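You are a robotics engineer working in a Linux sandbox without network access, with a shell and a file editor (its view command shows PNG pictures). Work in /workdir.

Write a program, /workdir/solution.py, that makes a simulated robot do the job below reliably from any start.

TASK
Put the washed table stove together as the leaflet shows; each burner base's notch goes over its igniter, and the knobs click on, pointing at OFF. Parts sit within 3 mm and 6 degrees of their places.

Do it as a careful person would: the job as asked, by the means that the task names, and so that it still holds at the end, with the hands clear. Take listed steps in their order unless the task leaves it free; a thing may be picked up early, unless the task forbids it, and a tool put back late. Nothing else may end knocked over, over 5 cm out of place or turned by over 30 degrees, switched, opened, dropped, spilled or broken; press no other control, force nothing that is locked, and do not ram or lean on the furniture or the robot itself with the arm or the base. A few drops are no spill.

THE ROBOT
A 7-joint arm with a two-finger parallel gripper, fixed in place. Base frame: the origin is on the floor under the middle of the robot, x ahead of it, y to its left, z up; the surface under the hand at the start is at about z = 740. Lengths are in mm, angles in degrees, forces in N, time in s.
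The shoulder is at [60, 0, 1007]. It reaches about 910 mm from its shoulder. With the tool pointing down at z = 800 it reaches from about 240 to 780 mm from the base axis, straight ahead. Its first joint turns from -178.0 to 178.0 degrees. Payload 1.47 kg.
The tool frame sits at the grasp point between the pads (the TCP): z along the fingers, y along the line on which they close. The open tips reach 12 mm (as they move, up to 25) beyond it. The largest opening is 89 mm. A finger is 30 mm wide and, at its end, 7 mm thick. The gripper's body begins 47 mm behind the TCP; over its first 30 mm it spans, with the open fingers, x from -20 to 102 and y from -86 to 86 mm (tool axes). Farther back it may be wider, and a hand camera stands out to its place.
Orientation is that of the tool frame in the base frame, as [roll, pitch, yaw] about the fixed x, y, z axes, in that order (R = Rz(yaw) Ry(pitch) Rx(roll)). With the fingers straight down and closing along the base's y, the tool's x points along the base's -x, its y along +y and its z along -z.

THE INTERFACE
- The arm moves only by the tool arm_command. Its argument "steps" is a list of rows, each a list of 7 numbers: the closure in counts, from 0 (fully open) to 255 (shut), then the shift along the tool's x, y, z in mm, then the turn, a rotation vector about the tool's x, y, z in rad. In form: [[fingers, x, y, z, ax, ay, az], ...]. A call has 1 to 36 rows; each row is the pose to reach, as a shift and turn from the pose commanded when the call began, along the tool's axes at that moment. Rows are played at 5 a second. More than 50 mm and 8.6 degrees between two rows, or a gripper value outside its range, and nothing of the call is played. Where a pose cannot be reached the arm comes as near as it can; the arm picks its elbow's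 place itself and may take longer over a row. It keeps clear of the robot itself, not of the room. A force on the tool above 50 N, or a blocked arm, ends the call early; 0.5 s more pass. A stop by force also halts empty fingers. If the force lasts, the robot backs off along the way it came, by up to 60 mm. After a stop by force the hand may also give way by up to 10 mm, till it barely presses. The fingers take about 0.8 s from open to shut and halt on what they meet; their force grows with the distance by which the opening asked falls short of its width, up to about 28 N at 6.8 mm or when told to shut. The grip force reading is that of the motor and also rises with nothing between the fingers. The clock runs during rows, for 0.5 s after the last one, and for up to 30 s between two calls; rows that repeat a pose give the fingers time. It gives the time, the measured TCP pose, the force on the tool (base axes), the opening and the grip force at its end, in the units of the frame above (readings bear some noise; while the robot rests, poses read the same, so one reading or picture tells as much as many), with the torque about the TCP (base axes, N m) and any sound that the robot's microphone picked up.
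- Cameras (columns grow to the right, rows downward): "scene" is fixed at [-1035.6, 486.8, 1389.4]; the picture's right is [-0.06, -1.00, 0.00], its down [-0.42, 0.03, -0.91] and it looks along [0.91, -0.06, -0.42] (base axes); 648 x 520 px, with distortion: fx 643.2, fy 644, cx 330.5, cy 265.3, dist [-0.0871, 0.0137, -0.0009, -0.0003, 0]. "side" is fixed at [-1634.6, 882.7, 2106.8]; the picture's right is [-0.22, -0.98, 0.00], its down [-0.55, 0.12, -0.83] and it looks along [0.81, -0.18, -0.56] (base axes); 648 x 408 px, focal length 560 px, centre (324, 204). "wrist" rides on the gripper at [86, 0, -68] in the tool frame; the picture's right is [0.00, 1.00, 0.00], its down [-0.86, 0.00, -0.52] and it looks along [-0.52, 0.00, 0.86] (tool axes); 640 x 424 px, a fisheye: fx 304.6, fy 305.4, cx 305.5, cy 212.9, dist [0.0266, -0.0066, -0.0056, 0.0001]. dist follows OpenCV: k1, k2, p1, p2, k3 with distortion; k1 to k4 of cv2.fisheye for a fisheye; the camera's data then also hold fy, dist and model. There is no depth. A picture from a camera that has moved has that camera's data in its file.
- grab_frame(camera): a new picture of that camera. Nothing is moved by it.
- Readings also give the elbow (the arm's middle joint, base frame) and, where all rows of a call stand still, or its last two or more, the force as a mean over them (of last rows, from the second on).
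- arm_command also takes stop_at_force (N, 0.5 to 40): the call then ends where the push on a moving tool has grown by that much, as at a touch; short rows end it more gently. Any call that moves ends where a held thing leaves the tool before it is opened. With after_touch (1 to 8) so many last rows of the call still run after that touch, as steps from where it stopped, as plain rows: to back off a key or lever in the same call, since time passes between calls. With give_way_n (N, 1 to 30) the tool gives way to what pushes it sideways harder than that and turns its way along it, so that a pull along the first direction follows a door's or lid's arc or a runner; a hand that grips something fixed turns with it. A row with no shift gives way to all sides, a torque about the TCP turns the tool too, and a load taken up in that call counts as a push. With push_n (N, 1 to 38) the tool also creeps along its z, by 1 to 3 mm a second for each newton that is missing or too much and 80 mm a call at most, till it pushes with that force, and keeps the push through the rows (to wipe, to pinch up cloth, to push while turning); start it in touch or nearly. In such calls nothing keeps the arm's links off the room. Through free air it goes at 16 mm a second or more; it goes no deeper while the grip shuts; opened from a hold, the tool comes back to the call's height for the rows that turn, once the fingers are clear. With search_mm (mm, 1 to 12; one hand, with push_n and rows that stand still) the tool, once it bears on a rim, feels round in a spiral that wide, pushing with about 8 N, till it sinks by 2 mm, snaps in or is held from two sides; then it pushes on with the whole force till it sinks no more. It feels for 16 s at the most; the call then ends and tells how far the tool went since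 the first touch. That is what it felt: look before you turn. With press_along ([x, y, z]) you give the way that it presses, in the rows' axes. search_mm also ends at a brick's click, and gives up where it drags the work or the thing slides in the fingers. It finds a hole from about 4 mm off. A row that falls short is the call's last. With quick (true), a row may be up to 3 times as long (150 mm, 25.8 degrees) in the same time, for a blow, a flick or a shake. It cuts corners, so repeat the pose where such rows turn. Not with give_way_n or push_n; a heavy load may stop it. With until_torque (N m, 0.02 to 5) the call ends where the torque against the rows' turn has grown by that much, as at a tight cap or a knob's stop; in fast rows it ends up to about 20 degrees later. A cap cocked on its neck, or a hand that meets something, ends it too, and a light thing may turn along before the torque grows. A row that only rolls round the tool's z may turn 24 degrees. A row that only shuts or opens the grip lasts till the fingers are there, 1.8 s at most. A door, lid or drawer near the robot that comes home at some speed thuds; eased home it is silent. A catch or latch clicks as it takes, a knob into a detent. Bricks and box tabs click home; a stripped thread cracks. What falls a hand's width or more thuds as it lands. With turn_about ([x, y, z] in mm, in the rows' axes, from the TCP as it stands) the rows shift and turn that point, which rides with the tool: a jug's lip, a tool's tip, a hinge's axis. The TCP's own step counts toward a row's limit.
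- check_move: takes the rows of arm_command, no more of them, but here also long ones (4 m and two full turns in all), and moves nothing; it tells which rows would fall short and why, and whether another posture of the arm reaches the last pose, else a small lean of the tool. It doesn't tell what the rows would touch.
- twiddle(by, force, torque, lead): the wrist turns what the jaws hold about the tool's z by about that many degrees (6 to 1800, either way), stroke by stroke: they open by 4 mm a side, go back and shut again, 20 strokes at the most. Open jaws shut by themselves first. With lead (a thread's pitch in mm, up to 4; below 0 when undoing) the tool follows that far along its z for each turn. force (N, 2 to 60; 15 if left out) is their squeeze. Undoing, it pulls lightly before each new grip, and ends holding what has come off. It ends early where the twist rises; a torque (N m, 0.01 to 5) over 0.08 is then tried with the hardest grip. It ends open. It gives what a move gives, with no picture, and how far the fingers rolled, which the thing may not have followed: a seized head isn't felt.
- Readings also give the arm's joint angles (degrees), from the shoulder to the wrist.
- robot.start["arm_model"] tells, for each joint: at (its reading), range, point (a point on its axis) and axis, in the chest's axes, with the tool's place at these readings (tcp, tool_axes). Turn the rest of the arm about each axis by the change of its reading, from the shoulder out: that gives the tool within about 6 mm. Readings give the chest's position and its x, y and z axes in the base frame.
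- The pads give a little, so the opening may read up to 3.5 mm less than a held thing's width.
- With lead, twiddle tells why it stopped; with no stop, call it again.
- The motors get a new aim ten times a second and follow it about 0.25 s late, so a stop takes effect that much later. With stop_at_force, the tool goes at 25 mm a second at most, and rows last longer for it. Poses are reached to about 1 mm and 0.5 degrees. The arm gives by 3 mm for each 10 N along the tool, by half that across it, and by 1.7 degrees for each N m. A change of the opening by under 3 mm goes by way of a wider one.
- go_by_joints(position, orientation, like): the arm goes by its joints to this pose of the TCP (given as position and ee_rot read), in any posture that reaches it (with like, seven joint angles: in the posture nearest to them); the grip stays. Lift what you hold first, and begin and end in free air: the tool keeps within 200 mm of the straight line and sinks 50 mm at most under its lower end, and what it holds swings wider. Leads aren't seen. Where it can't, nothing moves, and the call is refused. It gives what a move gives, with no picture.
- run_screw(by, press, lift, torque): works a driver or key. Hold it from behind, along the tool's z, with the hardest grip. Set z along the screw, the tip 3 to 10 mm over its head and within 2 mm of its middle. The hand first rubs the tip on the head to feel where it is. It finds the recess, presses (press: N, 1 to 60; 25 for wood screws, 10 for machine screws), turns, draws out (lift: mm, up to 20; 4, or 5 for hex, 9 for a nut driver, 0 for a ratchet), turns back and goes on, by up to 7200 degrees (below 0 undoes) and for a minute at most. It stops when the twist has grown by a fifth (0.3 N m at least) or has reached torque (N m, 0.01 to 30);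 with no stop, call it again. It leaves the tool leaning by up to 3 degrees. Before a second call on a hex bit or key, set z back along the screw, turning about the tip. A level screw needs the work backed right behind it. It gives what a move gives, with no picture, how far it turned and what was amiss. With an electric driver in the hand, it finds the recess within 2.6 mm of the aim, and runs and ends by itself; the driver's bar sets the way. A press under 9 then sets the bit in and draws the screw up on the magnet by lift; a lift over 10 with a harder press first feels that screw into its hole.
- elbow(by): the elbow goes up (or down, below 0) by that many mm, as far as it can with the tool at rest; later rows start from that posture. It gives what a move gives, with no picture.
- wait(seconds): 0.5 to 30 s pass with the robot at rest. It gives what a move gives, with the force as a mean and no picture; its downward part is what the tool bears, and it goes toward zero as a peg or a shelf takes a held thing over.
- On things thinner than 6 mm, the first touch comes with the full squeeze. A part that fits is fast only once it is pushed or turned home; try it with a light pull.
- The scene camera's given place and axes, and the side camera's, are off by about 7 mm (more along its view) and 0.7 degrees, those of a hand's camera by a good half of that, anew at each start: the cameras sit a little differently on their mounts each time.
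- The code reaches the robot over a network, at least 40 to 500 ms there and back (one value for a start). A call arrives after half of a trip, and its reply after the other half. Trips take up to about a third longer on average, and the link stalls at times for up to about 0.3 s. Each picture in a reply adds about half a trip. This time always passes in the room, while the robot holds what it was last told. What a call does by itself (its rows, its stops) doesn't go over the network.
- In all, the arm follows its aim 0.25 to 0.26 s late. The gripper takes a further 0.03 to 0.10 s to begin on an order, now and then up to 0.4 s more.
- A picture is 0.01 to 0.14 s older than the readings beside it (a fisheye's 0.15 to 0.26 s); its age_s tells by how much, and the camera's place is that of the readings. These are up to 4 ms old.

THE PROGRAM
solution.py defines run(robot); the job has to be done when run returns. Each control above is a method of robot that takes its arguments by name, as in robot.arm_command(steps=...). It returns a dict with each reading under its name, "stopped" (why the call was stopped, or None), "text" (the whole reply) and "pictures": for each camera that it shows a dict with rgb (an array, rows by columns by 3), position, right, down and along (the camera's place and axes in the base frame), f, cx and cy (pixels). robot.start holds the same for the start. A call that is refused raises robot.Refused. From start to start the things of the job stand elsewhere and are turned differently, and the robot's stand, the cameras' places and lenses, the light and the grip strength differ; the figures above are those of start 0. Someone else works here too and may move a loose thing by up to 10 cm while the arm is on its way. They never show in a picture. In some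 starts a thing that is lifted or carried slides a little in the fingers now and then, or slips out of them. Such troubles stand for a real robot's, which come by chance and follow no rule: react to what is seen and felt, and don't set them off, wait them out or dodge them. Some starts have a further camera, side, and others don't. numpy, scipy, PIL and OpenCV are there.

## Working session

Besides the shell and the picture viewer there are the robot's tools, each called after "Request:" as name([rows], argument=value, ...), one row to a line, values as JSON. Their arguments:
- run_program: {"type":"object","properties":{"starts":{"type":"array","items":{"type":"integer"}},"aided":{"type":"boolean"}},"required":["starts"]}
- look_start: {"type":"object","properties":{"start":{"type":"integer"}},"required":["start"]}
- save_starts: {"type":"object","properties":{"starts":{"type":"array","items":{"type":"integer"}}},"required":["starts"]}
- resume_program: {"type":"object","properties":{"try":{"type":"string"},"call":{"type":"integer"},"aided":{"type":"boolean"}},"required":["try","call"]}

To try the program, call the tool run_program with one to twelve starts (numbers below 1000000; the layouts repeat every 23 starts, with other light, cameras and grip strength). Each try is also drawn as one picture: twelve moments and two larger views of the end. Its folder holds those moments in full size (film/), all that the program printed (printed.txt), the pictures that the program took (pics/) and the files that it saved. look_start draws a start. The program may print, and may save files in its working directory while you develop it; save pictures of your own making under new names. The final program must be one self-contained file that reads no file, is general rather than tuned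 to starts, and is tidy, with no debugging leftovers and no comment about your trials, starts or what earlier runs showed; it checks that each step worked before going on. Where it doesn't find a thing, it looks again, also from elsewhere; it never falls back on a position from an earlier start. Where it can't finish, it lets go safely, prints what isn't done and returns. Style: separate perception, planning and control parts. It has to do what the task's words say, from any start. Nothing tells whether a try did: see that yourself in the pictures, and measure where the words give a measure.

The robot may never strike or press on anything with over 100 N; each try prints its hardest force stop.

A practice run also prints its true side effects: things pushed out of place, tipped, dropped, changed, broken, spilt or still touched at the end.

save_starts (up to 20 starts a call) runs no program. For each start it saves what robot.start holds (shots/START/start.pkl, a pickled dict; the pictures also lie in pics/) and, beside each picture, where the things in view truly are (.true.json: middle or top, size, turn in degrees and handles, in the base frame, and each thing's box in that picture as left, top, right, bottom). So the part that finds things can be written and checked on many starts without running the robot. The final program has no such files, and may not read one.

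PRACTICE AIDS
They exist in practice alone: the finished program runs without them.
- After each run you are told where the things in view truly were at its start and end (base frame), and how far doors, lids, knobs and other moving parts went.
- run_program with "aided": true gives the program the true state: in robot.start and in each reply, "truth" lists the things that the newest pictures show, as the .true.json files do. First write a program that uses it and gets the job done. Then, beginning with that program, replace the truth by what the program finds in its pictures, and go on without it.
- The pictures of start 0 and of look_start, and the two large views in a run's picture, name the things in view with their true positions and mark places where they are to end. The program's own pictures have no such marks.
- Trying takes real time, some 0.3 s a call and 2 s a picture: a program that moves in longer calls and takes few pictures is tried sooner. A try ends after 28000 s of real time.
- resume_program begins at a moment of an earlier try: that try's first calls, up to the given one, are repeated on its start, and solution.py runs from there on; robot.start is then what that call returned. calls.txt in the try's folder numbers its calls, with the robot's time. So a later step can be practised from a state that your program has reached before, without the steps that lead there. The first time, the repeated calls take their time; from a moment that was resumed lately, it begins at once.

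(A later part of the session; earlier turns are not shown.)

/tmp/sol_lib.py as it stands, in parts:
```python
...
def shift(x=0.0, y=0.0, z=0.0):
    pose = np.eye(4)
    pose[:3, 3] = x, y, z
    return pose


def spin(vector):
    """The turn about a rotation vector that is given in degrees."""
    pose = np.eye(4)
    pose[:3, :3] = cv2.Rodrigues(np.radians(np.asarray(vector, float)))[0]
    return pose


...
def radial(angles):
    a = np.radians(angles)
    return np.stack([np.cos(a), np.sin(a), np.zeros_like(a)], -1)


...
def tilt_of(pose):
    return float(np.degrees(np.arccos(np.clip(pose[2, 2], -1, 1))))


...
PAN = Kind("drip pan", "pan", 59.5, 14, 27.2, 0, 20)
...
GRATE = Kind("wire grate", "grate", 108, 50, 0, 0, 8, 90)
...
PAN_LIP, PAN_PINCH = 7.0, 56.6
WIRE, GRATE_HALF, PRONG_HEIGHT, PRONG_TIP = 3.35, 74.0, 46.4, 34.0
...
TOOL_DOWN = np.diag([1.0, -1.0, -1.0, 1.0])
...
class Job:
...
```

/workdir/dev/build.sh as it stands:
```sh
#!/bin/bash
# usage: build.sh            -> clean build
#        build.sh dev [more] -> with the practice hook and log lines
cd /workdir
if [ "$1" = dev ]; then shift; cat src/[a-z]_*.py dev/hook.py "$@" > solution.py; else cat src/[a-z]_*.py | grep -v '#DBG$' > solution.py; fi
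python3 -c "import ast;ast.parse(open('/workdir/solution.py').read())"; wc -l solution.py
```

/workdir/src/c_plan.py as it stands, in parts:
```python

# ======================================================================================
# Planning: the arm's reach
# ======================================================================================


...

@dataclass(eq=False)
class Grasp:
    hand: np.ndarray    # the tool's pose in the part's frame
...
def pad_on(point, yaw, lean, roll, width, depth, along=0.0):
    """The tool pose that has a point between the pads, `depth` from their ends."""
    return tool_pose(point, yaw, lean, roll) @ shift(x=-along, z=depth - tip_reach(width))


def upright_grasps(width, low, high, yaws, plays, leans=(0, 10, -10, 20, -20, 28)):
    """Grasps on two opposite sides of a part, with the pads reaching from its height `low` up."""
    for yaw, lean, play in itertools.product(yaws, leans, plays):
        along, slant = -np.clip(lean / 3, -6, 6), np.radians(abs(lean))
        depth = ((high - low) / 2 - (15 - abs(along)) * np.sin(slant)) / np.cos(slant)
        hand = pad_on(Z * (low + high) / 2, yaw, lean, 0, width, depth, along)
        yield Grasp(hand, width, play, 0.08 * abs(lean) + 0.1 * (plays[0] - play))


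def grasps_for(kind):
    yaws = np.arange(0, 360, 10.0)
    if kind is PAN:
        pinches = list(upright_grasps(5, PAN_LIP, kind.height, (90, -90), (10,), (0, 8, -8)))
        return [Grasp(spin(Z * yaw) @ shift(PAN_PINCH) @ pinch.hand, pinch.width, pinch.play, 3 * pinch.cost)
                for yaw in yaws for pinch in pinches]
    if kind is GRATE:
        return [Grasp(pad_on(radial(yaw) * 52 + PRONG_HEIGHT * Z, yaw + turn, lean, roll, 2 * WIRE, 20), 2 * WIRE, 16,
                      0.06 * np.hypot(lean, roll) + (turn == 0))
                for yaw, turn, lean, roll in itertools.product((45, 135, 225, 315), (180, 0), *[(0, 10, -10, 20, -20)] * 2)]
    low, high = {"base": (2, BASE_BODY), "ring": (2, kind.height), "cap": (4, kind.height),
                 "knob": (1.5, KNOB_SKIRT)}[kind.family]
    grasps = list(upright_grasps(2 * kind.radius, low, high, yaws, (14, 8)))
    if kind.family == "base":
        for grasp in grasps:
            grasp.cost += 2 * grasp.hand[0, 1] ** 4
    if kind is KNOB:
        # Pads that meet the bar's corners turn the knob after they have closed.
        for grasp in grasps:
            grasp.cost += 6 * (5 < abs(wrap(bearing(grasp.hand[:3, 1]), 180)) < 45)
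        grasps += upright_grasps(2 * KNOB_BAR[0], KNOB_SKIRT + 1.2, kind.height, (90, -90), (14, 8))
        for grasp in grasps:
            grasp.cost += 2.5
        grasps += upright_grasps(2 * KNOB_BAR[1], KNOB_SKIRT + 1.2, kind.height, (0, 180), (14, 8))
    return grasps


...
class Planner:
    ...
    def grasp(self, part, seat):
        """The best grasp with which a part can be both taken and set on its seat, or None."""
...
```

```bash
cd /workdir; cat dev/sub.py; python3 - <<'EOF'
p='/workdir/src/c_plan.py'; s=open(p).read()
old=s[s.index("def upright_grasps("):s.index("    low, high = {\"base\"")]
new='''def upright_grasps(width, low, high, yaws, plays, leans=(0, 10, -10, 20, -20, 28, 36, 44), easy=28):
    """Grasps on two opposite sides of a part, with the pads reaching from its height `low` up.

    The more the hand leans, the less of the pads bears; beyond `easy` it is a last resort."""
    for yaw, lean, play in itertools.product(yaws, leans, plays):
        along, slant = -np.clip(lean / 3, -11, 11), np.radians(abs(lean))
        depth = ((high - low) / 2 - (15 - abs(along)) * np.sin(slant)) / np.cos(slant)
        hand = pad_on(Z * (low + high) / 2, yaw, lean, 0, width, depth, along)
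        yield Grasp(hand, width, play, 0.08 * abs(lean) + 0.1 * (plays[0] - play) + LAST_RESORT * (abs(lean) > easy))


def grasps_for(kind):
    yaws = np.arange(0, 360, 10.0)
    if kind is PAN:
        pinches = list(upright_grasps(5, PAN_LIP, kind.height, (90, -90), (10,), (0, 8, -8, 16), easy=8))
        return [Grasp(spin(Z * yaw) @ shift(PAN_PINCH) @ pinch.hand, pinch.width, pinch.play, 3 * pinch.cost)
                for yaw in yaws for pinch in pinches]
    if kind is GRATE:
        rolls = (0, 10, -10, 20, -20)
        return [Grasp(pad_on(radial(yaw) * 52 + PRONG_HEIGHT * Z, yaw + turn, lean, roll, 2 * WIRE, 20), 2 * WIRE, 16,
                      0.06 * np.hypot(lean, roll) + (turn == 0) + LAST_RESORT * (lean > 20))
                for yaw, turn, lean, roll in itertools.product((45, 135, 225, 315), (180, 0), rolls + (30, 40), rolls)]
'''
s=s.replace(old,new)
s=s.replace('''@dataclass(eq=False)
class Grasp:''','''LAST_RESORT = 8.0


@dataclass(eq=False)
class Grasp:''')
s=s.replace('''# ======================================================================================


LAST_RESORT''','''# ======================================================================================

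LAST_RESORT''')
open(p,'w').write(s)
EOF
diff src_bak_v3/c_plan.py src/c_plan.py
cat > dev/x_steep.py <<'EOF'

_ogf=grasps_for
_PICK={'n':0}
def grasps_for(kind):
    gs=_ogf(kind)
    top=max(tilt_of(g.hand@TOOL_DOWN) for g in gs)
    for g in gs:
        t=tilt_of(g.hand@TOOL_DOWN)
        if kind is PAN: g.cost=0 if t>15 else 30+g.cost
        elif kind is GRATE: g.cost=0.1*(50-t) if g.cost>8 else 20+g.cost
        else: g.cost=(g.cost-8-0.08*t+0.3*(44-t)) if t>30 else 20+g.cost
    return gs
_otake=Job.take
def _take(self,part,grasp):
    print('take',part.kind.name,'lean %.0f'%tilt_of(grasp.hand@TOOL_DOWN),'width',grasp.width); _otake(self,part,grasp)
Job.take=_take
EOF
dev/build.sh dev dev/x_steep.py
```

```text
def sub(p, pairs):
    p='/workdir/src/'+p; s=open(p).read()
    for a,b in pairs:
        assert s.count(a)==1,(p,a,s.count(a))
        s=s.replace(a,b)
    open(p,'w').write(s)
166a167,168
> LAST_RESORT = 8.0
> 
185,186c187,190
< def upright_grasps(width, low, high, yaws, plays, leans=(0, 10, -10, 20, -20, 28)):
<     """Grasps on two opposite sides of a part, with the pads reaching from its height `low` up."""
---
> def upright_grasps(width, low, high, yaws, plays, leans=(0, 10, -10, 20, -20, 28, 36, 44), easy=28):
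>     """Grasps on two opposite sides of a part, with the pads reaching from its height `low` up.
> 
>     The more the hand leans, the less of the pads bears; beyond `easy` it is a last resort."""
188c192
<         along, slant = -np.clip(lean / 3, -6, 6), np.radians(abs(lean))
---
>         along, slant = -np.clip(lean / 3, -11, 11), np.radians(abs(lean))
191c195
<         yield Grasp(hand, width, play, 0.08 * abs(lean) + 0.1 * (plays[0] - play))
---
>         yield Grasp(hand, width, play, 0.08 * abs(lean) + 0.1 * (plays[0] - play) + LAST_RESORT * (abs(lean) > easy))
197c201
<         pinches = list(upright_grasps(5, PAN_LIP, kind.height, (90, -90), (10,), (0, 8, -8)))
---
>         pinches = list(upright_grasps(5, PAN_LIP, kind.height, (90, -90), (10,), (0, 8, -8, 16), easy=8))
200a205
>         rolls = (0, 10, -10, 20, -20)
202,203c207,208
<                       0.06 * np.hypot(lean, roll) + (turn == 0))
<                 for yaw, turn, lean, roll in itertools.product((45, 135, 225, 315), (180, 0), *[(0, 10, -10, 20, -20)] * 2)]
---
>                       0.06 * np.hypot(lean, roll) + (turn == 0) + LAST_RESORT * (lean > 20))
>                 for yaw, turn, lean, roll in itertools.product((45, 135, 225, 315), (180, 0), rolls + (30, 40), rolls)]
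2161 solution.py
```

Request:
run_program(starts=[2,8], aided=true)

```text
start 2: the program ran to its end; ended at 753 s after 327 calls; force stops 0; side effects: none; picture: runs/041_start2/film.png
truly, at the start (base frame, mm): table stove middle [283.0, 452.0, 783.0], turned -46.0 degrees; drip pan middle [-96.0, 660.0, 755.0], turned -178.0 degrees; large burner base middle [33.0, 594.0, 756.0], turned 21.0 degrees; large flame ring middle [139.0, 675.0, 754.0], turned -45.0 degrees; large burner cap middle [198.0, 734.0, 755.0], turned -45.0 degrees; wire grate middle [64.0, 800.0, 773.0], turned -45.0 degrees; drip pan middle [608.0, 88.0, 755.0], turned -10.0 degrees; small burner base middle [461.0, 255.0, 756.0], turned 108.0 degrees; small flame ring middle [619.0, 418.0, 746.0], turned 74.0 degrees; small burner cap middle [564.0, 368.0, 755.0], turned -45.0 degrees; wire grate middle [678.0, 281.0, 773.0], turned 143.0 degrees; gas knob middle [-34.0, 549.0, 757.0], turned 169.0 degrees; gas knob middle [408.0, 102.0, 757.0], turned 140.0 degrees; small burner board middle [544.0, 212.0, 744.0], turned -45.0 degrees
truly, at the end (base frame, mm): table stove middle [283.0, 452.0, 783.0], turned -46.0 degrees; drip pan middle [229.0, 536.0, 813.0], turned 150.0 degrees; large burner base middle [228.0, 536.0, 820.0], turned -46.0 degrees; large flame ring middle [229.0, 537.0, 829.0], turned -31.0 degrees; large burner cap middle [229.0, 537.0, 836.0], turned -46.0 degrees; wire grate middle [228.0, 537.0, 831.0], turned -137.0 degrees; drip pan middle [364.0, 394.0, 813.0], turned 32.0 degrees; small burner base middle [363.0, 394.0, 820.0], turned -46.0 degrees; small flame ring middle [364.0, 394.0, 829.0], turned -18.0 degrees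; small burner cap middle [364.0, 394.0, 836.0], turned -152.0 degrees; wire grate middle [502.0, 375.0, 808.0], turned 13.0 degrees; gas knob middle [-34.0, 549.0, 757.0], turned 169.0 degrees; gas knob middle [408.0, 102.0, 757.0], turned 140.0 degrees; table stove leaflet middle [490.0, 661.0, 873.0], turned -44.0 degrees; large burner board middle [42.0, 714.0, 744.0], turned -45.0 degrees; small burner board middle [544.0, 212.0, 744.0], turned -45.0 degrees
take drip pan lean 16 width 5
take drip pan lean 16 width 5
take large burner base lean 44 width 58.2
take small burner base lean 44 width 46.2
take large flame ring lean 44 width 53.6
take small flame ring lean 36 width 41.6
take large burner cap lean 36 width 57.8
take small burner cap lean 44 width 45.8
take wire grate lean 41 width 6.7
take wire grate lean 44 width 6.7
Trouble with the right wire grate: the arm was stopped in row 15: the held thing left the tool; the commanded pose is now the measured one.
Giving up: the right wire grate was not found.
Not done: the right wire grate, the left gas knob, the right gas knob.

start 8: the program ran to its end; ended at 1217 s after 529 calls; force stops 0; side effects: none; picture: runs/041_start8/film.png
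truly, at the start (base frame, mm): table stove middle [431.0, -403.0, 783.0], turned -135.0 degrees; drip pan middle [658.0, -1.0, 755.0], turned -12.0 degrees; large burner base middle [579.0, -184.0, 756.0], turned -160.0 degrees; large flame ring middle [399.0, -184.0, 746.0], turned 108.0 degrees; large burner cap middle [699.0, -304.0, 755.0], turned -135.0 degrees; wire grate middle [764.0, -170.0, 773.0], turned -135.0 degrees; drip pan middle [52.0, -613.0, 755.0], turned 8.0 degrees; small burner base middle [213.0, -551.0, 756.0], turned -110.0 degrees; small flame ring middle [273.0, -611.0, 754.0], turned -135.0 degrees; small burner cap middle [332.0, -670.0, 755.0], turned -135.0 degrees; wire grate middle [203.0, -825.0, 770.0], turned -6.0 degrees; gas knob middle [518.0, -88.0, 760.0], turned 65.0 degrees; gas knob middle [187.0, -489.0, 760.0], turned -133.0 degrees
truly, at the end (base frame, mm): table stove middle [433.0, -407.0, 783.0], turned -133.0 degrees; drip pan middle [514.0, -347.0, 813.0], turned -43.0 degrees; large burner base middle [514.0, -349.0, 820.0], turned -133.0 degrees; large flame ring middle [514.0, -350.0, 829.0], turned -160.0 degrees; large burner cap middle [518.0, -462.0, 814.0], turned 123.0 degrees; wire grate middle [662.0, -268.0, 801.0], turned -155.0 degrees; drip pan middle [379.0, -490.0, 813.0], turned 39.0 degrees; small burner base middle [379.0, -490.0, 820.0], turned -134.0 degrees; small flame ring middle [379.0, -490.0, 829.0], turned 121.0 degrees; small burner cap middle [379.0, -490.0, 836.0], turned -133.0 degrees; wire grate middle [511.0, -333.0, 837.0], turned -36.0 degrees; gas knob middle [518.0, -88.0, 760.0], turned 65.0 degrees; gas knob middle [187.0, -489.0, 760.0], turned -133.0 degrees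; table stove leaflet middle [654.0, -617.0, 873.0], turned -127.0 degrees; small burner board middle [177.0, -651.0, 744.0], turned -135.0 degrees
take drip pan lean 16 width 5
take drip pan lean 16 width 5
take large burner base lean 44 width 58.2
take small burner base lean 44 width 46.2
take large flame ring lean 36 width 53.6
take small flame ring lean 44 width 41.6
take large burner cap lean 36 width 57.8
take small burner cap lean 44 width 45.8
take wire grate lean 44 width 6.7
Trouble with the left wire grate: the arm was stopped in row 14: the held thing left the tool; the commanded pose is now the measured one.
take wire grate lean 40 width 6.7
On looking again, the left large burner cap is not in its place.
On looking again, the right small burner cap is not in its place.
Trouble with the left wire grate: it is not seated.
take large burner cap lean 44 width 57.8
Trouble with the left large burner cap: it is not seated.
Trouble with the left large burner cap: no grasp is in reach and clear.
Trouble with the left large burner cap: no grasp is in reach and clear.
Trouble with the left large burner cap: it was not seen again where it had been.
Trouble with the left large burner cap: no grasp is in reach and clear.
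Trouble with the left large burner cap: no grasp is in reach and clear.
Trouble with the left large burner cap: no grasp is in reach and clear.
Trouble with the left large burner cap: no grasp is in reach and clear.
Trouble with the left large burner cap: it was not seen again where it had been.
Giving up: the left large burner cap could not be put in place.
Not done: the left large burner cap, the right small burner cap, the left wire grate, the right wire grate, the left gas knob, the right gas knob.
```

View /workdir/runs/041_start2/film.png

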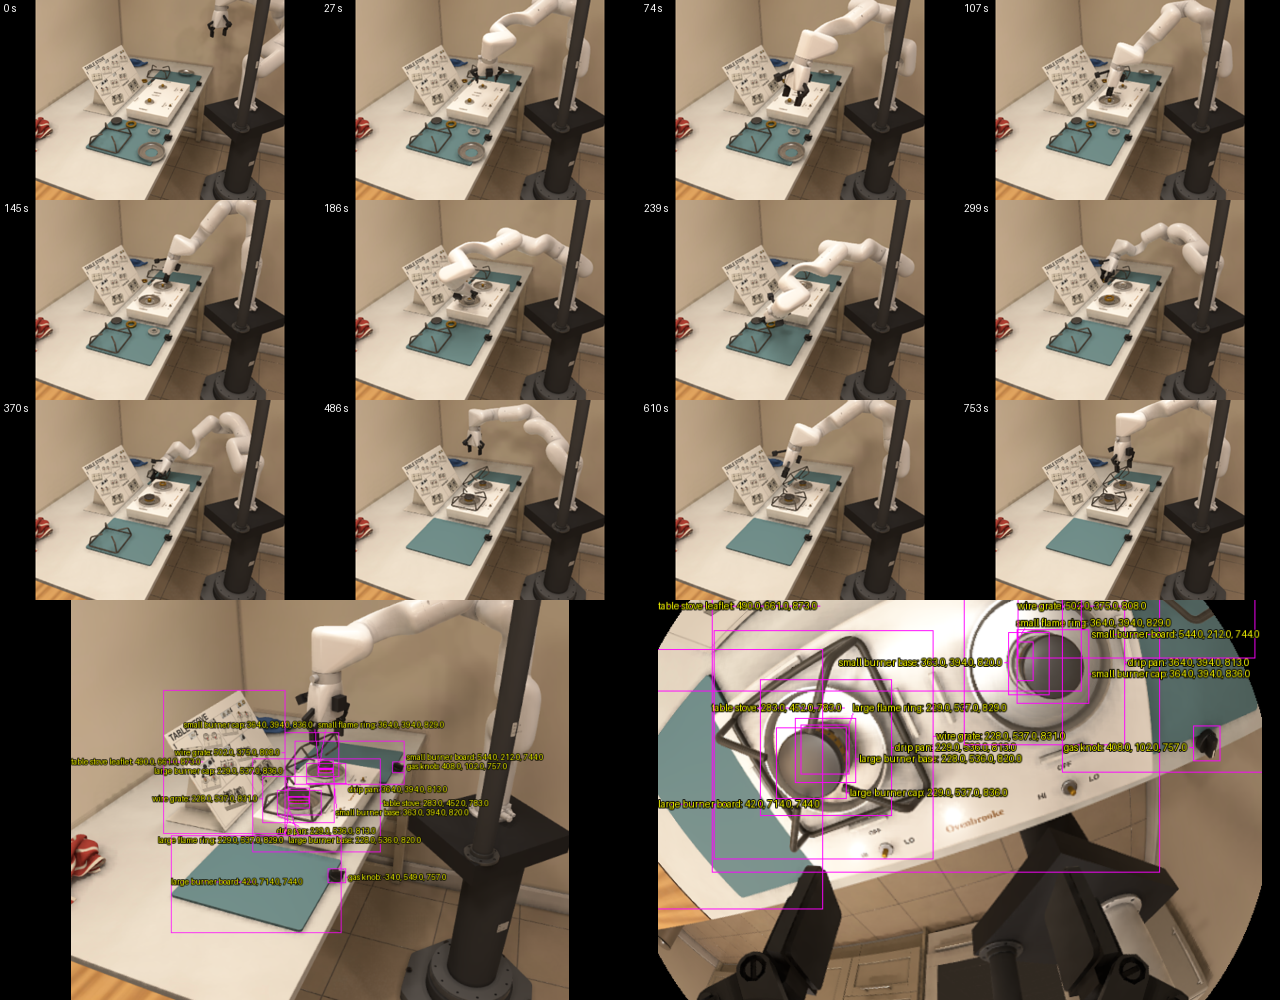

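View /workdir/runs/041_start8/film.png

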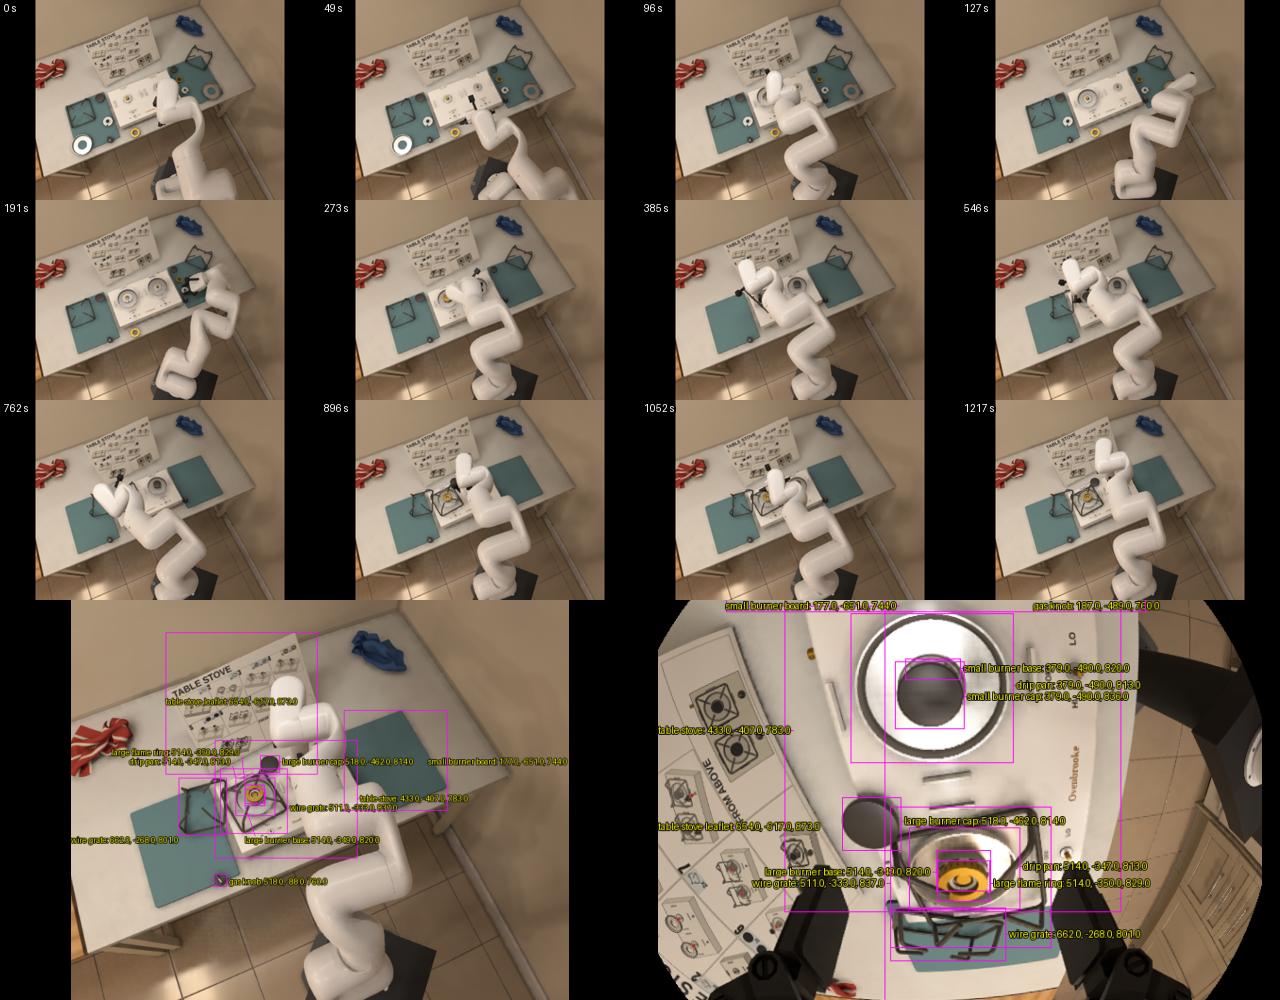

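```bash
cd /workdir/runs; sed -n '/== wire grate 0/,$p' 041_start2/log.txt | cut -c1-220 | head -40; echo; sed -n '/== wire grate 0/,$p' 041_start8/log.txt | cut -c1-220 | head -70
```

```text
v61 == wire grate 0 389.70 12
v61  known [([678.0, 279.0, 748.0], 1.0), ([65.0, 798.0, 747.0], 0.74)]
v62  first err(0.4 -2.0 -0.1 y-0 t0.1/0) 0.94
v63  second err(0.5 -1.9 0.0 y-0 t0.0/0) 0.94 1.00 z 8.00 cost 0.90 16 wind 3.87
v63  shut 7.60 [0.07 1.2 0.09] [-0.08 0.36 0.16]
v64  closed rel(0.19 2.51 0.04 | 0.2 0.0 -2.2 s0.17 v0.32)
v64  hover rel(1.08 6.70 -1.86 | 4.3 -1.0 -4.8 s0.95 v0.30) 7.60
v65  hover rel(-1.11 -5.14 4.66 | 5.2 2.6 4.3 s1.00 v0.33) 6.80
v65  down [-0.79 0.08 0.56] [0.50 0.10 -2.1] {}
v67  check True [0.56 0.93 0.51] 0.02 -0.26 0.97 err(0.4 -1.0 0.5 y0 t0.0/0)
v67 == wire grate 1 423.90 12
v67  known [([678.0, 279.0, 748.0], 1.0)]
v68  first err(0.2 -1.7 0.1 y0 t0.1/0) 0.93
v69  second err(0.2 -1.7 0.0 y0 t0.0/0) 0.93 1.00 z 8.01 cost 0.60 16 wind -22.36
v69  shut 8.30 [0.92 -0.62 -0.63] [0.13 -0.49 0.01]
v70  closed rel(0.47 0.94 0.28 | 0.0 0.2 -0.7 s0.09 v0.32)
v70  hover rel(4.88 -10.22 -5.27 | -12.3 -7.7 5.0 s0.61 v0.34) 8.30
v70  TROUBLE the arm was stopped in row 15: the held thing left the tool; the commanded pose is now the measured one
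v70  lost at [96.1 -1.4 25.8] from [397.0 149.8 -58.0]
v71  round []
v72  round []
v72  elbow -43.80
v73  round []
v73  elbow -40.10
v74  round []
v75  round []
v76  round []
v76 == wire grate 1 494.70 11
v76  known []
v76  EVERYWHERE
v82  elbow -55.80
v83  elbow -42.00
v91  gone err(-16.0 -9.8 -40.7 y4 t1.2/131)
v92  round []
v93  round []
v94  round []
v111  elbow -41.40

v65 == wire grate 0 350.40 13
v65  known [([202.0, -827.0, 746.0], 0.77), ([763.0, -170.0, 748.0], 0.73)]
v66  first err(-0.8 -0.0 -0.0 y-0 t0.0/0) 0.94
v66  elbow 49.90
v67  second err(-0.7 0.4 0.1 y-0 t0.0/0) 0.92 1.00 z 8.01 cost 0.60 16 wind 20.16
v67  shut 8.30 [0.31 0.02 -0.21] [0.16 0.30 0.03]
v68  closed rel(-0.19 0.08 -0.13 | -0.2 -0.1 -0.6 s0.13 v0.33)
v68  hover rel(0.79 12.20 -3.32 | 12.4 -0.5 -7.5 s0.89 v0.32) 8.30
v68  TROUBLE the arm was stopped in row 14: the held thing left the tool; the commanded pose is now the measured one
v68  lost at [-97.9 -0.06 23.7] from [-400.2 52.3 -58.0]
v69  round []
v69  NOVIEW the arm fell short of its aim
v69  NOVIEW the arm fell short of its aim
v70  round []
v71  round []
v72  round []
v72 == wire grate 0 411.40 13
v72  known [([202.0, -827.0, 746.0], 0.77)]
v72  EVERYWHERE
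v80  elbow 41.20
v83  elbow 43.80
v111  first err(-0.5 0.3 1.1 y-0 t3.4/4) 0.91
v112  second err(-1.0 0.0 1.0 y-0 t3.4/4) 0.90 1.00 z 6.03 cost 1.00 16 wind 30.26
v112  shut 6.80 [-0.89 0.00 0.04] [-0.05 -0.16 0.12]
v113  closed rel(-0.32 -0.02 -0.12 | 0.1 -0.2 0.1 s0.92 v0.78)
v114  hover rel(-5.68 -0.05 -2.69 | -0.1 -5.8 0.1 s0.66 v0.78) 6.80
v114  down [0.05 -0.28 8.4] [-0.30 -0.20 0.20] {}
v114  wiggled [0.14 -0.31 8.1]
v114  wiggled [0.42 -0.31 8.1]
v114  wiggled [-0.04 -0.38 8.1]
v114  feel opped in row 3: it sank and bears again, or is held from two sides; the commanded pose is now the measured one
v115  hover rel(-8.94 -0.12 0.76 | 0.2 -8.6 0.2 s0.88 v0.78) 6.70
v115  down [0.23 -0.14 6.1] [0.00 -1.2 -0.80] {}
v115  wiggled [-1.1 -0.07 6.1]
v115  wiggled [-1.3 0.02 6.1]
v115  wiggled [-0.77 0.09 6.1]
v115  feel 0001, 1.0]]
v116  hover rel(-7.14 -0.20 -3.32 | 0.2 -8.3 0.1 s0.90 v0.78) 6.80
v116  down [0.74 -0.24 7.4] [0.80 0.10 -1.1] {}
v116  wiggled [0.54 -0.09 6.3]
v116  wiggled [0.53 0.21 5.9]
v116  wiggled [0.23 -0.06 5.9]
v116  feel 0001, 1.0]]
v118  check False [7.5 -0.76 5.2] 2.75 4.11 0.88 err(-0.9 0.7 0.3 y0 t2.7/3)
v119  check False [7.5 -0.78 5.3] 2.72 4.09 0.87 err(-0.9 0.7 0.3 y0 t2.7/3)
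v120  marks [-0.16 0.83 -0.00] -0.08 0.23 1.00
v120  marks [61.9 37.2 -0.00] -24.23 0.62 1.00
v120 -- audit large burner cap 0
v125 -- audit small burner cap 1
v130  TROUBLE it is not seated
v130 == large burner cap 0 809.70 13
v130  known [([517.0, -451.0, 829.0], 1.0)]
v133  gone err(1.7 -100.8 -0.2 y0 t1.5/0)
v134  round [('large burner cap', np.float64(0.9), 'err(-1.3 2.7 -1.9 y-0 t9.2/0)'), ('large burner cap', np.float64(0.61), 'err(-143.4 -141.8 -24.8 y-0 t15.0/0)')]
v135  first err(-1.6 0.1 -0.1 y-0 t7.6/0) 1.00
v136  second err(-1.6 0.0 -0.3 y-0 t7.0/0) 1.00 1.00 z 88.71 cost -0.00 14 wind 87.99
v136  shut 57.20 [0.01 -0.60 -0.09] [0.07 0.07 -0.07]
v137  closed rel(-0.36 -0.65 0.77 | 0.1 1.0 0.2 s0.95 v0.78)
v138  hover rel(0.17 -0.16 -0.39 | 0.2 0.5 0.4 s0.94 v0.75) 57.20
v138  down [-0.77 0.26 8.2] [0.00 -0.70 1.3] {}
v138  wiggled [-0.85 -0.16 5.9]
v138  wiggled [-0.58 0.38 1.7]
v138  wiggled [-0.55 0.42 -13.2]
v145  marks [0.16 -0.10 0.00] 0.13 0.56 1.00
v145  TROUBLE it is not seated
v145 == large burner cap 0 895.90 14
v145  known [([518.0, -451.0, 816.0], 1.0)]
v146  first err(-1.4 0.1 -1.1 y-0 t1.2/2) 0.97
v146  NOGRASP large burner cap [516.6 -461.9 806.1] [('wire grate', [517.0, -352.0, 811.0], 0.91)]
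v147  round [('large burner cap', np.float64(0.96), 'err(-0.8 0.2 0.3 y-0 t6.6/2)'), ('large burner cap', np.float64(0.58), 'err(-139.1 -29.3 11.1 y-0 t13.0/2)')]
```

```bash
cd /workdir; grep -n "^def \|^class \|^# =\|^# [A-Z]" src/b_percept.py; sed -n '/^def stove_outline/,/^def calibrate/p' src/b_percept.py
```

```text
2:# ======================================================================================
3:# Perception: pictures, outlines and their fit
4:# ======================================================================================
6:# An edge's tone is the change of red, green and blue that is expected across it, outward.
15:class View:
80:def edges(points, along, outward, tone, across=0.0):
87:def circle(radius, z, tone, count=48, hole=False, gap=0.0):
92:def facing(samples, eye):
98:def drum(radius, foot, top, fillet, eye, tone, count=48, foot_fillet=0.0):
109:def line(start, end, outward, tone, count):
115:def wire(start, end, eye, count):
121:def placed(samples, pose):
127:def pan_outline(kind, eye):
133:def base_outline(kind, eye):
144:def ring_outline(kind, eye):
153:def cap_outline(kind, eye):
159:def knob_outline(kind, eye):
174:def grate_outline(kind, eye):
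183:def outline_of(kind):
187:def burner_outline(side, eye):
195:def stem_outline(side, eye):
202:def bare_stove_outline(eye):
206:def stove_marks(scene):
220:def match_edges(view, samples, reach):
261:def twist_rows(points, gains, frame):
266:def twist(vector):
271:class Fit:
281:def fit_outline(outline, start, views, spread, reaches=COARSE, frame=None, mount_spread=None):
328:# ======================================================================================
329:# Perception: finding the stove and the leaflet
330:# ======================================================================================
333:def brassiness(colours, white=(1.0, 1.0, 1.0)):
338:def brass_spots(view):
346:def stove_guesses(view, top):
361:def find_bare_stove(view):
368:def find_stove_again(scene, view):
383:def calibrate(stove, views):
412:def white_balance(stove, views):
420:def edge_share(scene, views, poses, points, across):
434:def find_leaflet(scene, views):
451:# ======================================================================================
452:# Perception: finding the loose parts
453:# ======================================================================================
456:def is_teal(colours, white):
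461:def is_glare(colours):
465:def is_brass(colours, white):
471:def board_points(scene, views, middle):
482:class Chart:
532:def top_colours(view, pose, radii, z):
539:def turned_to_notch(kind, view, pose):
551:def turned_to_pointer(view, pose):
565:def looks_right(kind, view, pose, white):
588:def loose_spread(kind):
594:def fit_part(kind, pose, views, spread, reaches=COARSE):
598:def first_guesses(kinds, view, middle, half, floor):
618:def spot_parts(kinds, view, middle, half, floor, white):
637:def overlap(a, b):
643:def distinct(parts):
652:def parts_on_table(scene, view, middle=None, half=None):
660:def parts_on_stove(scene, view, kind):
668:# ======================================================================================
669:# Perception: a part from close by
670:# ======================================================================================
673:def refit(part, view, white):
683:def fit_resting(scene, part, views):
693:def fit_held(kind, view, hand, spread, reaches=FINE, drop=0.0):
699:def hand_after_closing(kind, view, hand):
708:def turned_in_hand(kind, view, pose):
723:def hand_after_carrying(kind, view, hand):
739:def fit_placed(part, place, views):
746:def is_seated(kind, pose, seat):
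```

```bash
cd /workdir; sed -n '1,82p;183,411p' src/b_percept.py
```

```text
# ======================================================================================
# Perception: pictures, outlines and their fit
# ======================================================================================

# An edge's tone is the change of red, green and blue that is expected across it, outward.
ANY_TONE = (0.0, 0.0, 0.0)
OFF_STUD = (0.0, 0.0, 1.4)
OFF_BRASS = (-1.0, 0.0, 1.0)
OFF_DARK = (0.2, 0.8, 0.7)
OFF_IRON = (-1.4, 2.1, 1.7)     # in dim light, only its hue tells a cap from the teal board
OFF_LIGHT = (-0.6, -0.6, -0.5)


class View:
    """A picture of the wrist camera, with the tool's pose as the camera's place gives it and as it was read.

    `mount` is the correction of the camera's place, which all views share."""

    def __init__(self, picture, tool, reading, opening, mount):
        self.image = np.asarray(picture["rgb"], np.float32)
        u, _, v = np.linalg.svd(np.array([picture[k] for k in ("right", "down", "along")], float).T)
        self.given = shift(*picture["position"])
        self.given[:3, :3] = u @ v
        self.focal = np.array([picture["f"], picture.get("fy", picture["f"])], float)
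        self.centre = np.array([picture["cx"], picture["cy"]], float)
        self.dist = np.array(picture.get("dist", np.zeros(4)), float)[:4]
        self.tool, self.reading, self.opening, self.mount = tool, reading, opening, mount
        self.clear = self._clear_of_fingers()
        self.scene = None

    @property
    def camera(self):
        return self.given @ self.mount

    @property
    def eye(self):
        return self.camera[:3, 3]

    def _bend(self, angle):
        a2, k = angle * angle, self.dist
        return angle * (1 + a2 * (k[0] + a2 * (k[1] + a2 * (k[2] + a2 * k[3]))))

    def project(self, points):
        camera = self.camera
        local = (points - camera[:3, 3]) @ camera[:3, :3]
        off = np.hypot(local[..., 0], local[..., 1]) + 1e-9
        scale = self._bend(np.minimum(np.arctan2(off, local[..., 2]), 1.4)) / off
        return local[..., :2] * scale[..., None] * self.focal + self.centre

    def on_plane(self, pixels, z):
        """The points at the height z that these pixels show."""
        flat = (np.asarray(pixels, float) - self.centre) / self.focal
        angles = np.linspace(0, 1.4, 200)
        angle = np.interp(np.linalg.norm(flat, axis=-1), self._bend(angles), angles)[..., None]
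        rays = np.concatenate([unit(flat) * np.sin(angle), np.cos(angle)], -1) @ self.camera[:3, :3].T
        return self.eye + rays * (z - self.eye[2]) / np.minimum(rays[..., 2:], -0.05)

    def _clear_of_fingers(self):
        mask = np.zeros(self.image.shape[:2], np.uint8)
        cv2.circle(mask, tuple(int(c) for c in self.centre), int(1.02 * self.focal[0]), 1, -1)
        mask[int(self.centre[1] + 0.6 * self.focal[1]):] = 0
        for box in finger_boxes(self.opening):
            hull = cv2.convexHull(self.project(apply(self.tool, box_corners(box))).round().astype(np.int32))
            cv2.fillConvexPoly(mask, hull, 0)
        return cv2.erode(mask, np.ones((7, 7), np.uint8), borderValue=0)

    def colours(self, pixels, image=None, smooth=cv2.INTER_LINEAR):
        where = np.ascontiguousarray(pixels.reshape(-1, pixels.shape[-2], 2), np.float32)
        image = self.image if image is None else image
        return cv2.remap(image, where, None, smooth).reshape(pixels.shape[:-1] + image.shape[2:])

    def shows(self, pixels):
        return self.colours(pixels, self.clear, cv2.INTER_NEAREST) > 0

    def mm_per_pixel(self, point):
        return float(np.linalg.norm(point - self.eye) / self.focal[0])


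def edges(points, along, outward, tone, across=0.0):
    """Rows of edge samples: the point, the edge's direction, the way out, the tone, and for
    the side of a wire or a stripe how far it is across to the other side."""
def outline_of(kind):
    return lambda eye: OUTLINES[kind.family](kind, eye)


def burner_outline(side, eye):
    at = shift(BURNER_X[side])
    eye = eye - at[:3, 3]
    jet = drum(JET_RADII[side], 5.2, 19.3, 1.5, eye, OFF_STUD, 32)
    pedestal = drum(26.55, 0.4, 4.6, 1.2, eye, ANY_TONE, 32)
    return placed(np.vstack([jet, pedestal]), at)


def stem_outline(side, eye):
    at = shift(BURNER_X[side], STEM_Y)
    eye = eye - at[:3, 3]
    collar = drum(7.4, 0.0, 3.2, 0.8, eye, ANY_TONE, 16)
    return placed(np.vstack([drum(2.8, 3.0, 12.8, 0.8, eye, OFF_STUD, 16), collar[facing(collar, eye) > -0.15]]), at)


def bare_stove_outline(eye):
    return np.vstack([outline(side, eye) for side in (0, 1) for outline in (burner_outline, stem_outline)])


def stove_marks(scene):
    """The outline of what shows where the stove stands, now that parts cover some of it."""
    def marks(side, eye):
        if scene.fitted("knob", side):
            at = shift(BURNER_X[side], STEM_Y, KNOB.seat) @ spin(Z * 90)
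            yield placed(knob_outline(KNOB, apply(inverse(at), eye)), at)
        else:
            yield stem_outline(side, eye)
        if not scene.fitted("base", side):
            yield burner_outline(side, eye)

    return lambda eye: np.vstack([samples for side in (0, 1) for samples in marks(side, eye)])


def match_edges(view, samples, reach):
    """Looks for each sample's edge along its normal in the picture, up to `reach` pixels off.

    Gives the pixel offsets, how these change as the points move, and which were seen and found."""
    points = samples[:, :3]
    pixels = view.project(points)
    slopes = np.stack([view.project(points + 0.1 * axis) - pixels for axis in (X, Y, Z)], -1) / 0.1
    tangents = unit(np.einsum("nij,nj->ni", slopes, samples[:, 3:6]))
    normals = tangents[:, ::-1] * (-1, 1)
    gains = np.einsum("ni,nij->nj", normals, slopes)
    signs = np.where((gains * samples[:, 6:9]).sum(1) < 0, -1.0, 1.0)[:, None]
    normals, gains = normals * signs, gains * signs

    steps = np.arange(-reach - 1.25, reach + 1.26, 0.25)
    tones, paired = samples[:, 9:12], samples[:, 12] > 0

    def change_at(middles):
        track = middles[:, None] + normals[:, None] * steps[:, None]
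        profile = sum(view.colours(track + tangents[:, None] * along, smooth=cv2.INTER_CUBIC)
                      for along in (-0.8, 0, 0.8)) / 3
        return profile[:, 6:] - profile[:, :-6]

    change = change_at(pixels)
    strength = np.where(tones.any(1)[:, None], np.einsum("nsc,nc->ns", change, tones), np.linalg.norm(change, axis=2))
    if paired.any():
        opposite = -np.einsum("nsc,nc->ns", change_at(view.project(points - samples[:, 6:9] * samples[:, 12:])), tones)
        opposite = cv2.dilate(np.maximum(opposite, 0), np.ones((1, 5), np.uint8))
        strength[paired] = np.sqrt(np.maximum(strength, 0) * opposite)[paired]
    before, here, after = strength[:, :-2], strength[:, 1:-1], strength[:, 2:]
    steps = steps[4:-4]
    peaks = (here >= before) & (here > after) & (here > 9)
    merit = np.sqrt(np.maximum(here, 0)) * peaks * np.exp(-0.7 * (steps / reach) ** 2)
    rows, best = np.arange(len(points)), merit.argmax(1)
    a, b, c = before[rows, best], here[rows, best], after[rows, best]
    offsets = steps[best] + 0.25 * np.clip(0.5 * (a - c) / np.minimum(a - 2 * b + c, -1e-6), -1, 1)
    seen = view.shows(pixels)
    if view.scene:
        seen &= ~view.scene.hides(points, view.eye)
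    return offsets, gains, seen, seen & (merit[rows, best] > 0)


def twist_rows(points, gains, frame):
    """How the offsets change with a shift along, and a turn about, the axes of a frame."""
    return np.hstack([gains @ frame[:3, :3], np.radians(np.cross(points - frame[:3, 3], gains) @ frame[:3, :3])])


def twist(vector):
    return shift(*vector[:3]) @ spin(vector[3:])


@dataclass
class Fit:
    pose: np.ndarray
    support: float      # share of the outline in sight that lies on edges, in the worst view
    seen: float         # share of the outline that is in sight, in the best view


EDGE_NOISE, VIEW_PLAY = 0.7, 0.15
COARSE, FINE = (7, 5, 3.5, 2.5, 1.8, 1.5), (3, 2, 1.5, 1.5)


def fit_outline(outline, start, views, spread, reaches=COARSE, frame=None, mount_spread=None):
    """Fits a pose to the edges in some views, each of which may be a little off by itself.

    `spread` tells how far the pose may be from `start`, as a shift along and a turn about the
    axes of `frame`. With `mount_spread` the camera's mount is corrected in the same fit."""
    frame = start if frame is None else frame
    inside = inverse(frame) @ start
    spread = np.r_[spread, mount_spread or np.ones(6), np.full(3 * len(views), VIEW_PLAY)]
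    state = np.zeros(len(spread))
    pose, mount = start, views[0].mount.copy()

    def measure(index, reach):
        view, there = views[index], shift(*state[12 + 3 * index:15 + 3 * index]) @ pose
        samples = placed(outline(apply(inverse(there), view.eye)), there)
        return (samples[:, :3],) + match_edges(view, samples, reach)

    for reach in reaches:
        rows, targets = [], []
        for index, view in enumerate(views):
            points, offsets, gains, _, found = measure(index, reach)
            block = np.zeros((len(points), len(spread)))
            block[:, :6] = twist_rows(points, gains, frame @ shift(*state[:3]))
            block[:, 12 + 3 * index:15 + 3 * index] = gains
            if mount_spread:
                block[:, 6:12] = -twist_rows(points, gains, view.camera)
            rows.append(block[found])
            targets.append(offsets[found])
        rows, targets = np.vstack(rows), np.concatenate(targets)
        step = np.zeros(len(spread))
        for scale in (0.7 * reach, 0.45 * reach, 0.3 * reach, 0.3 * reach):
            weights = 1 / (1 + ((targets - rows @ step) / scale) ** 2) ** 1.5 / max(EDGE_NOISE, 0.4 * reach) ** 2
            step = np.linalg.solve(rows.T @ (rows * weights[:, None]) + np.diag(spread ** -2),
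                                   rows.T @ (weights * targets) - state / spread ** 2)
        state += step
        pose = frame @ twist(state[:6]) @ inside
        if mount_spread:
            views[0].mount[:] = mount @ twist(state[6:12])

    supports, shares = [], []
    for index in range(len(views)):
        _, offsets, _, seen, found = measure(index, 1.5)
        shares.append(seen.mean())
        if seen.sum() >= 12:
            supports.append((found & (np.abs(offsets) < 1.0)).sum() / seen.sum())
    return Fit(pose, min(supports, default=0.0), max(shares))


# ======================================================================================
# Perception: finding the stove and the leaflet
# ======================================================================================


def brassiness(colours, white=(1.0, 1.0, 1.0)):
    red, green, blue = np.moveaxis(colours / white, -1, 0)
    return (np.minimum(red, 1.5 * green) - blue) / (red + 12)


def brass_spots(view):
    """The pixels at the middle of small patches that are much yellower than what is round them."""
    yellow = cv2.GaussianBlur(brassiness(view.image).astype(np.float32), (0, 0), 0.7)
    peaks = cv2.morphologyEx(yellow, cv2.MORPH_TOPHAT, np.ones((45, 45), np.uint8))
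    _, _, stats, middles = cv2.connectedComponentsWithStats(((peaks > 0.22) & (view.clear > 0)).astype(np.uint8))
    return middles[1:][stats[1:, cv2.CC_STAT_AREA] >= 4]


def stove_guesses(view, top):
    """Poses that put both jets and at least one knob stem on brass spots, the best first."""
    spots = brass_spots(view)
    jets, stems = view.on_plane(spots, top + 14), view.on_plane(spots, top + 8)
    guesses = []
    for i, j in itertools.permutations(range(len(spots)), 2):
        span = jets[j] - jets[i]
        if abs(np.linalg.norm(span) / (BURNER_X[1] - BURNER_X[0]) - 1) < 0.1:
            pose = level_pose((jets[i] + jets[j]) / 2 - 14 * Z, bearing(span))
            misses = [np.linalg.norm(stems - apply(pose, (x, STEM_Y, 8)), axis=1).min() for x in BURNER_X]
            if min(misses) < 15:
                guesses.append((np.minimum(misses, 20).sum(), pose))
    return [pose for _, pose in sorted(guesses, key=lambda guess: guess[0])]


def find_bare_stove(view):
    guesses = stove_guesses(view, TABLE_GUESS + STOVE_HEIGHT)[:6]
    fits = [fit_outline(bare_stove_outline, pose, [view], (8, 8, 12, 0.5, 0.5, 4), FINE) for pose in guesses]
    fits = [fit for fit in fits if fit.support > 0.6 and fit.seen > 0.7]
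    return max(fits, key=lambda fit: fit.support).pose if fits else None


def find_stove_again(scene, view):
    """The stove where it was, or else where a pair of knob stems nearby shows it; or None."""
    guesses = [scene.stove]
    for a, b in itertools.permutations(view.on_plane(brass_spots(view), scene.top + 8), 2):
        if abs(np.linalg.norm(b - a) - (BURNER_X[1] - BURNER_X[0])) < 5:
            guesses.append(level_pose((a + b) / 2 - 8 * Z, bearing(b - a)) @ shift(y=-STEM_Y))
    for guess in guesses:
        if apart(guess, scene.stove) < 110 and abs(wrap(bearing(guess[:3, 1]) - scene.back)) < 45:
            fit = fit_outline(stove_marks(scene), guess, [view], (4, 4, 0.02, 0.02, 0.02, 2), (4,) + FINE)
            log(' marks', (inverse(scene.stove) @ fit.pose)[:3, 3], wrap(bearing(fit.pose[:3, 1]) - scene.back), fit.support, fit.seen) #DBG
            if fit.support > 0.55 and fit.seen > 0.7:
                return fit.pose
    return None


def calibrate(stove, views):
    """Corrects the camera's mount from several views of the bare stove, and gives the stove's fit."""
    mount = views[0].mount
    stove = level_pose(stove[:3, 3], bearing(stove[:3, 0]))
    studs = np.array([(x, y, z) for x in BURNER_X for y, z in ((0, 12), (STEM_Y, 8))])
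    spots = [brass_spots(view) for view in views]
    spread = np.array((10, 10, 10, 0.02, 0.02, 3, 5, 5, 5, 0.7, 0.7, 0.7))
    state, start, start_mount = np.zeros(12), stove, mount.copy()
    for reach in (20, 12, 6, 3, 2):
        rows, targets = [np.diag(1 / spread)], [-state / spread]
        points = apply(stove, studs)
        for view, found in zip(views, spots):
            if len(found):
                pixels = view.project(points)
                slopes = np.stack([view.project(points + axis) - pixels for axis in (X, Y, Z)], -1)
                misses = found[np.linalg.norm(found - pixels[:, None], axis=2).argmin(1)] - pixels
                weights = view.shows(pixels) / (1 + (misses ** 2).sum(1) / reach ** 2)
                for k in (0, 1):
                    block = np.hstack([twist_rows(points, slopes[:, k], stove),
                                       -twist_rows(points, slopes[:, k], view.camera)])
                    rows.append(block * weights[:, None])
                    targets.append(misses[:, k] * weights)
        state += np.linalg.lstsq(np.vstack(rows), np.concatenate(targets), rcond=None)[0]
        stove = start @ twist(state[:6])
        mount[:] = start_mount @ twist(state[6:])
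    return fit_outline(bare_stove_outline, stove, views, (3, 3, 3, 0.02, 0.02, 1), FINE,
                       mount_spread=(3, 3, 3, 0.5, 0.5, 0.5))
```

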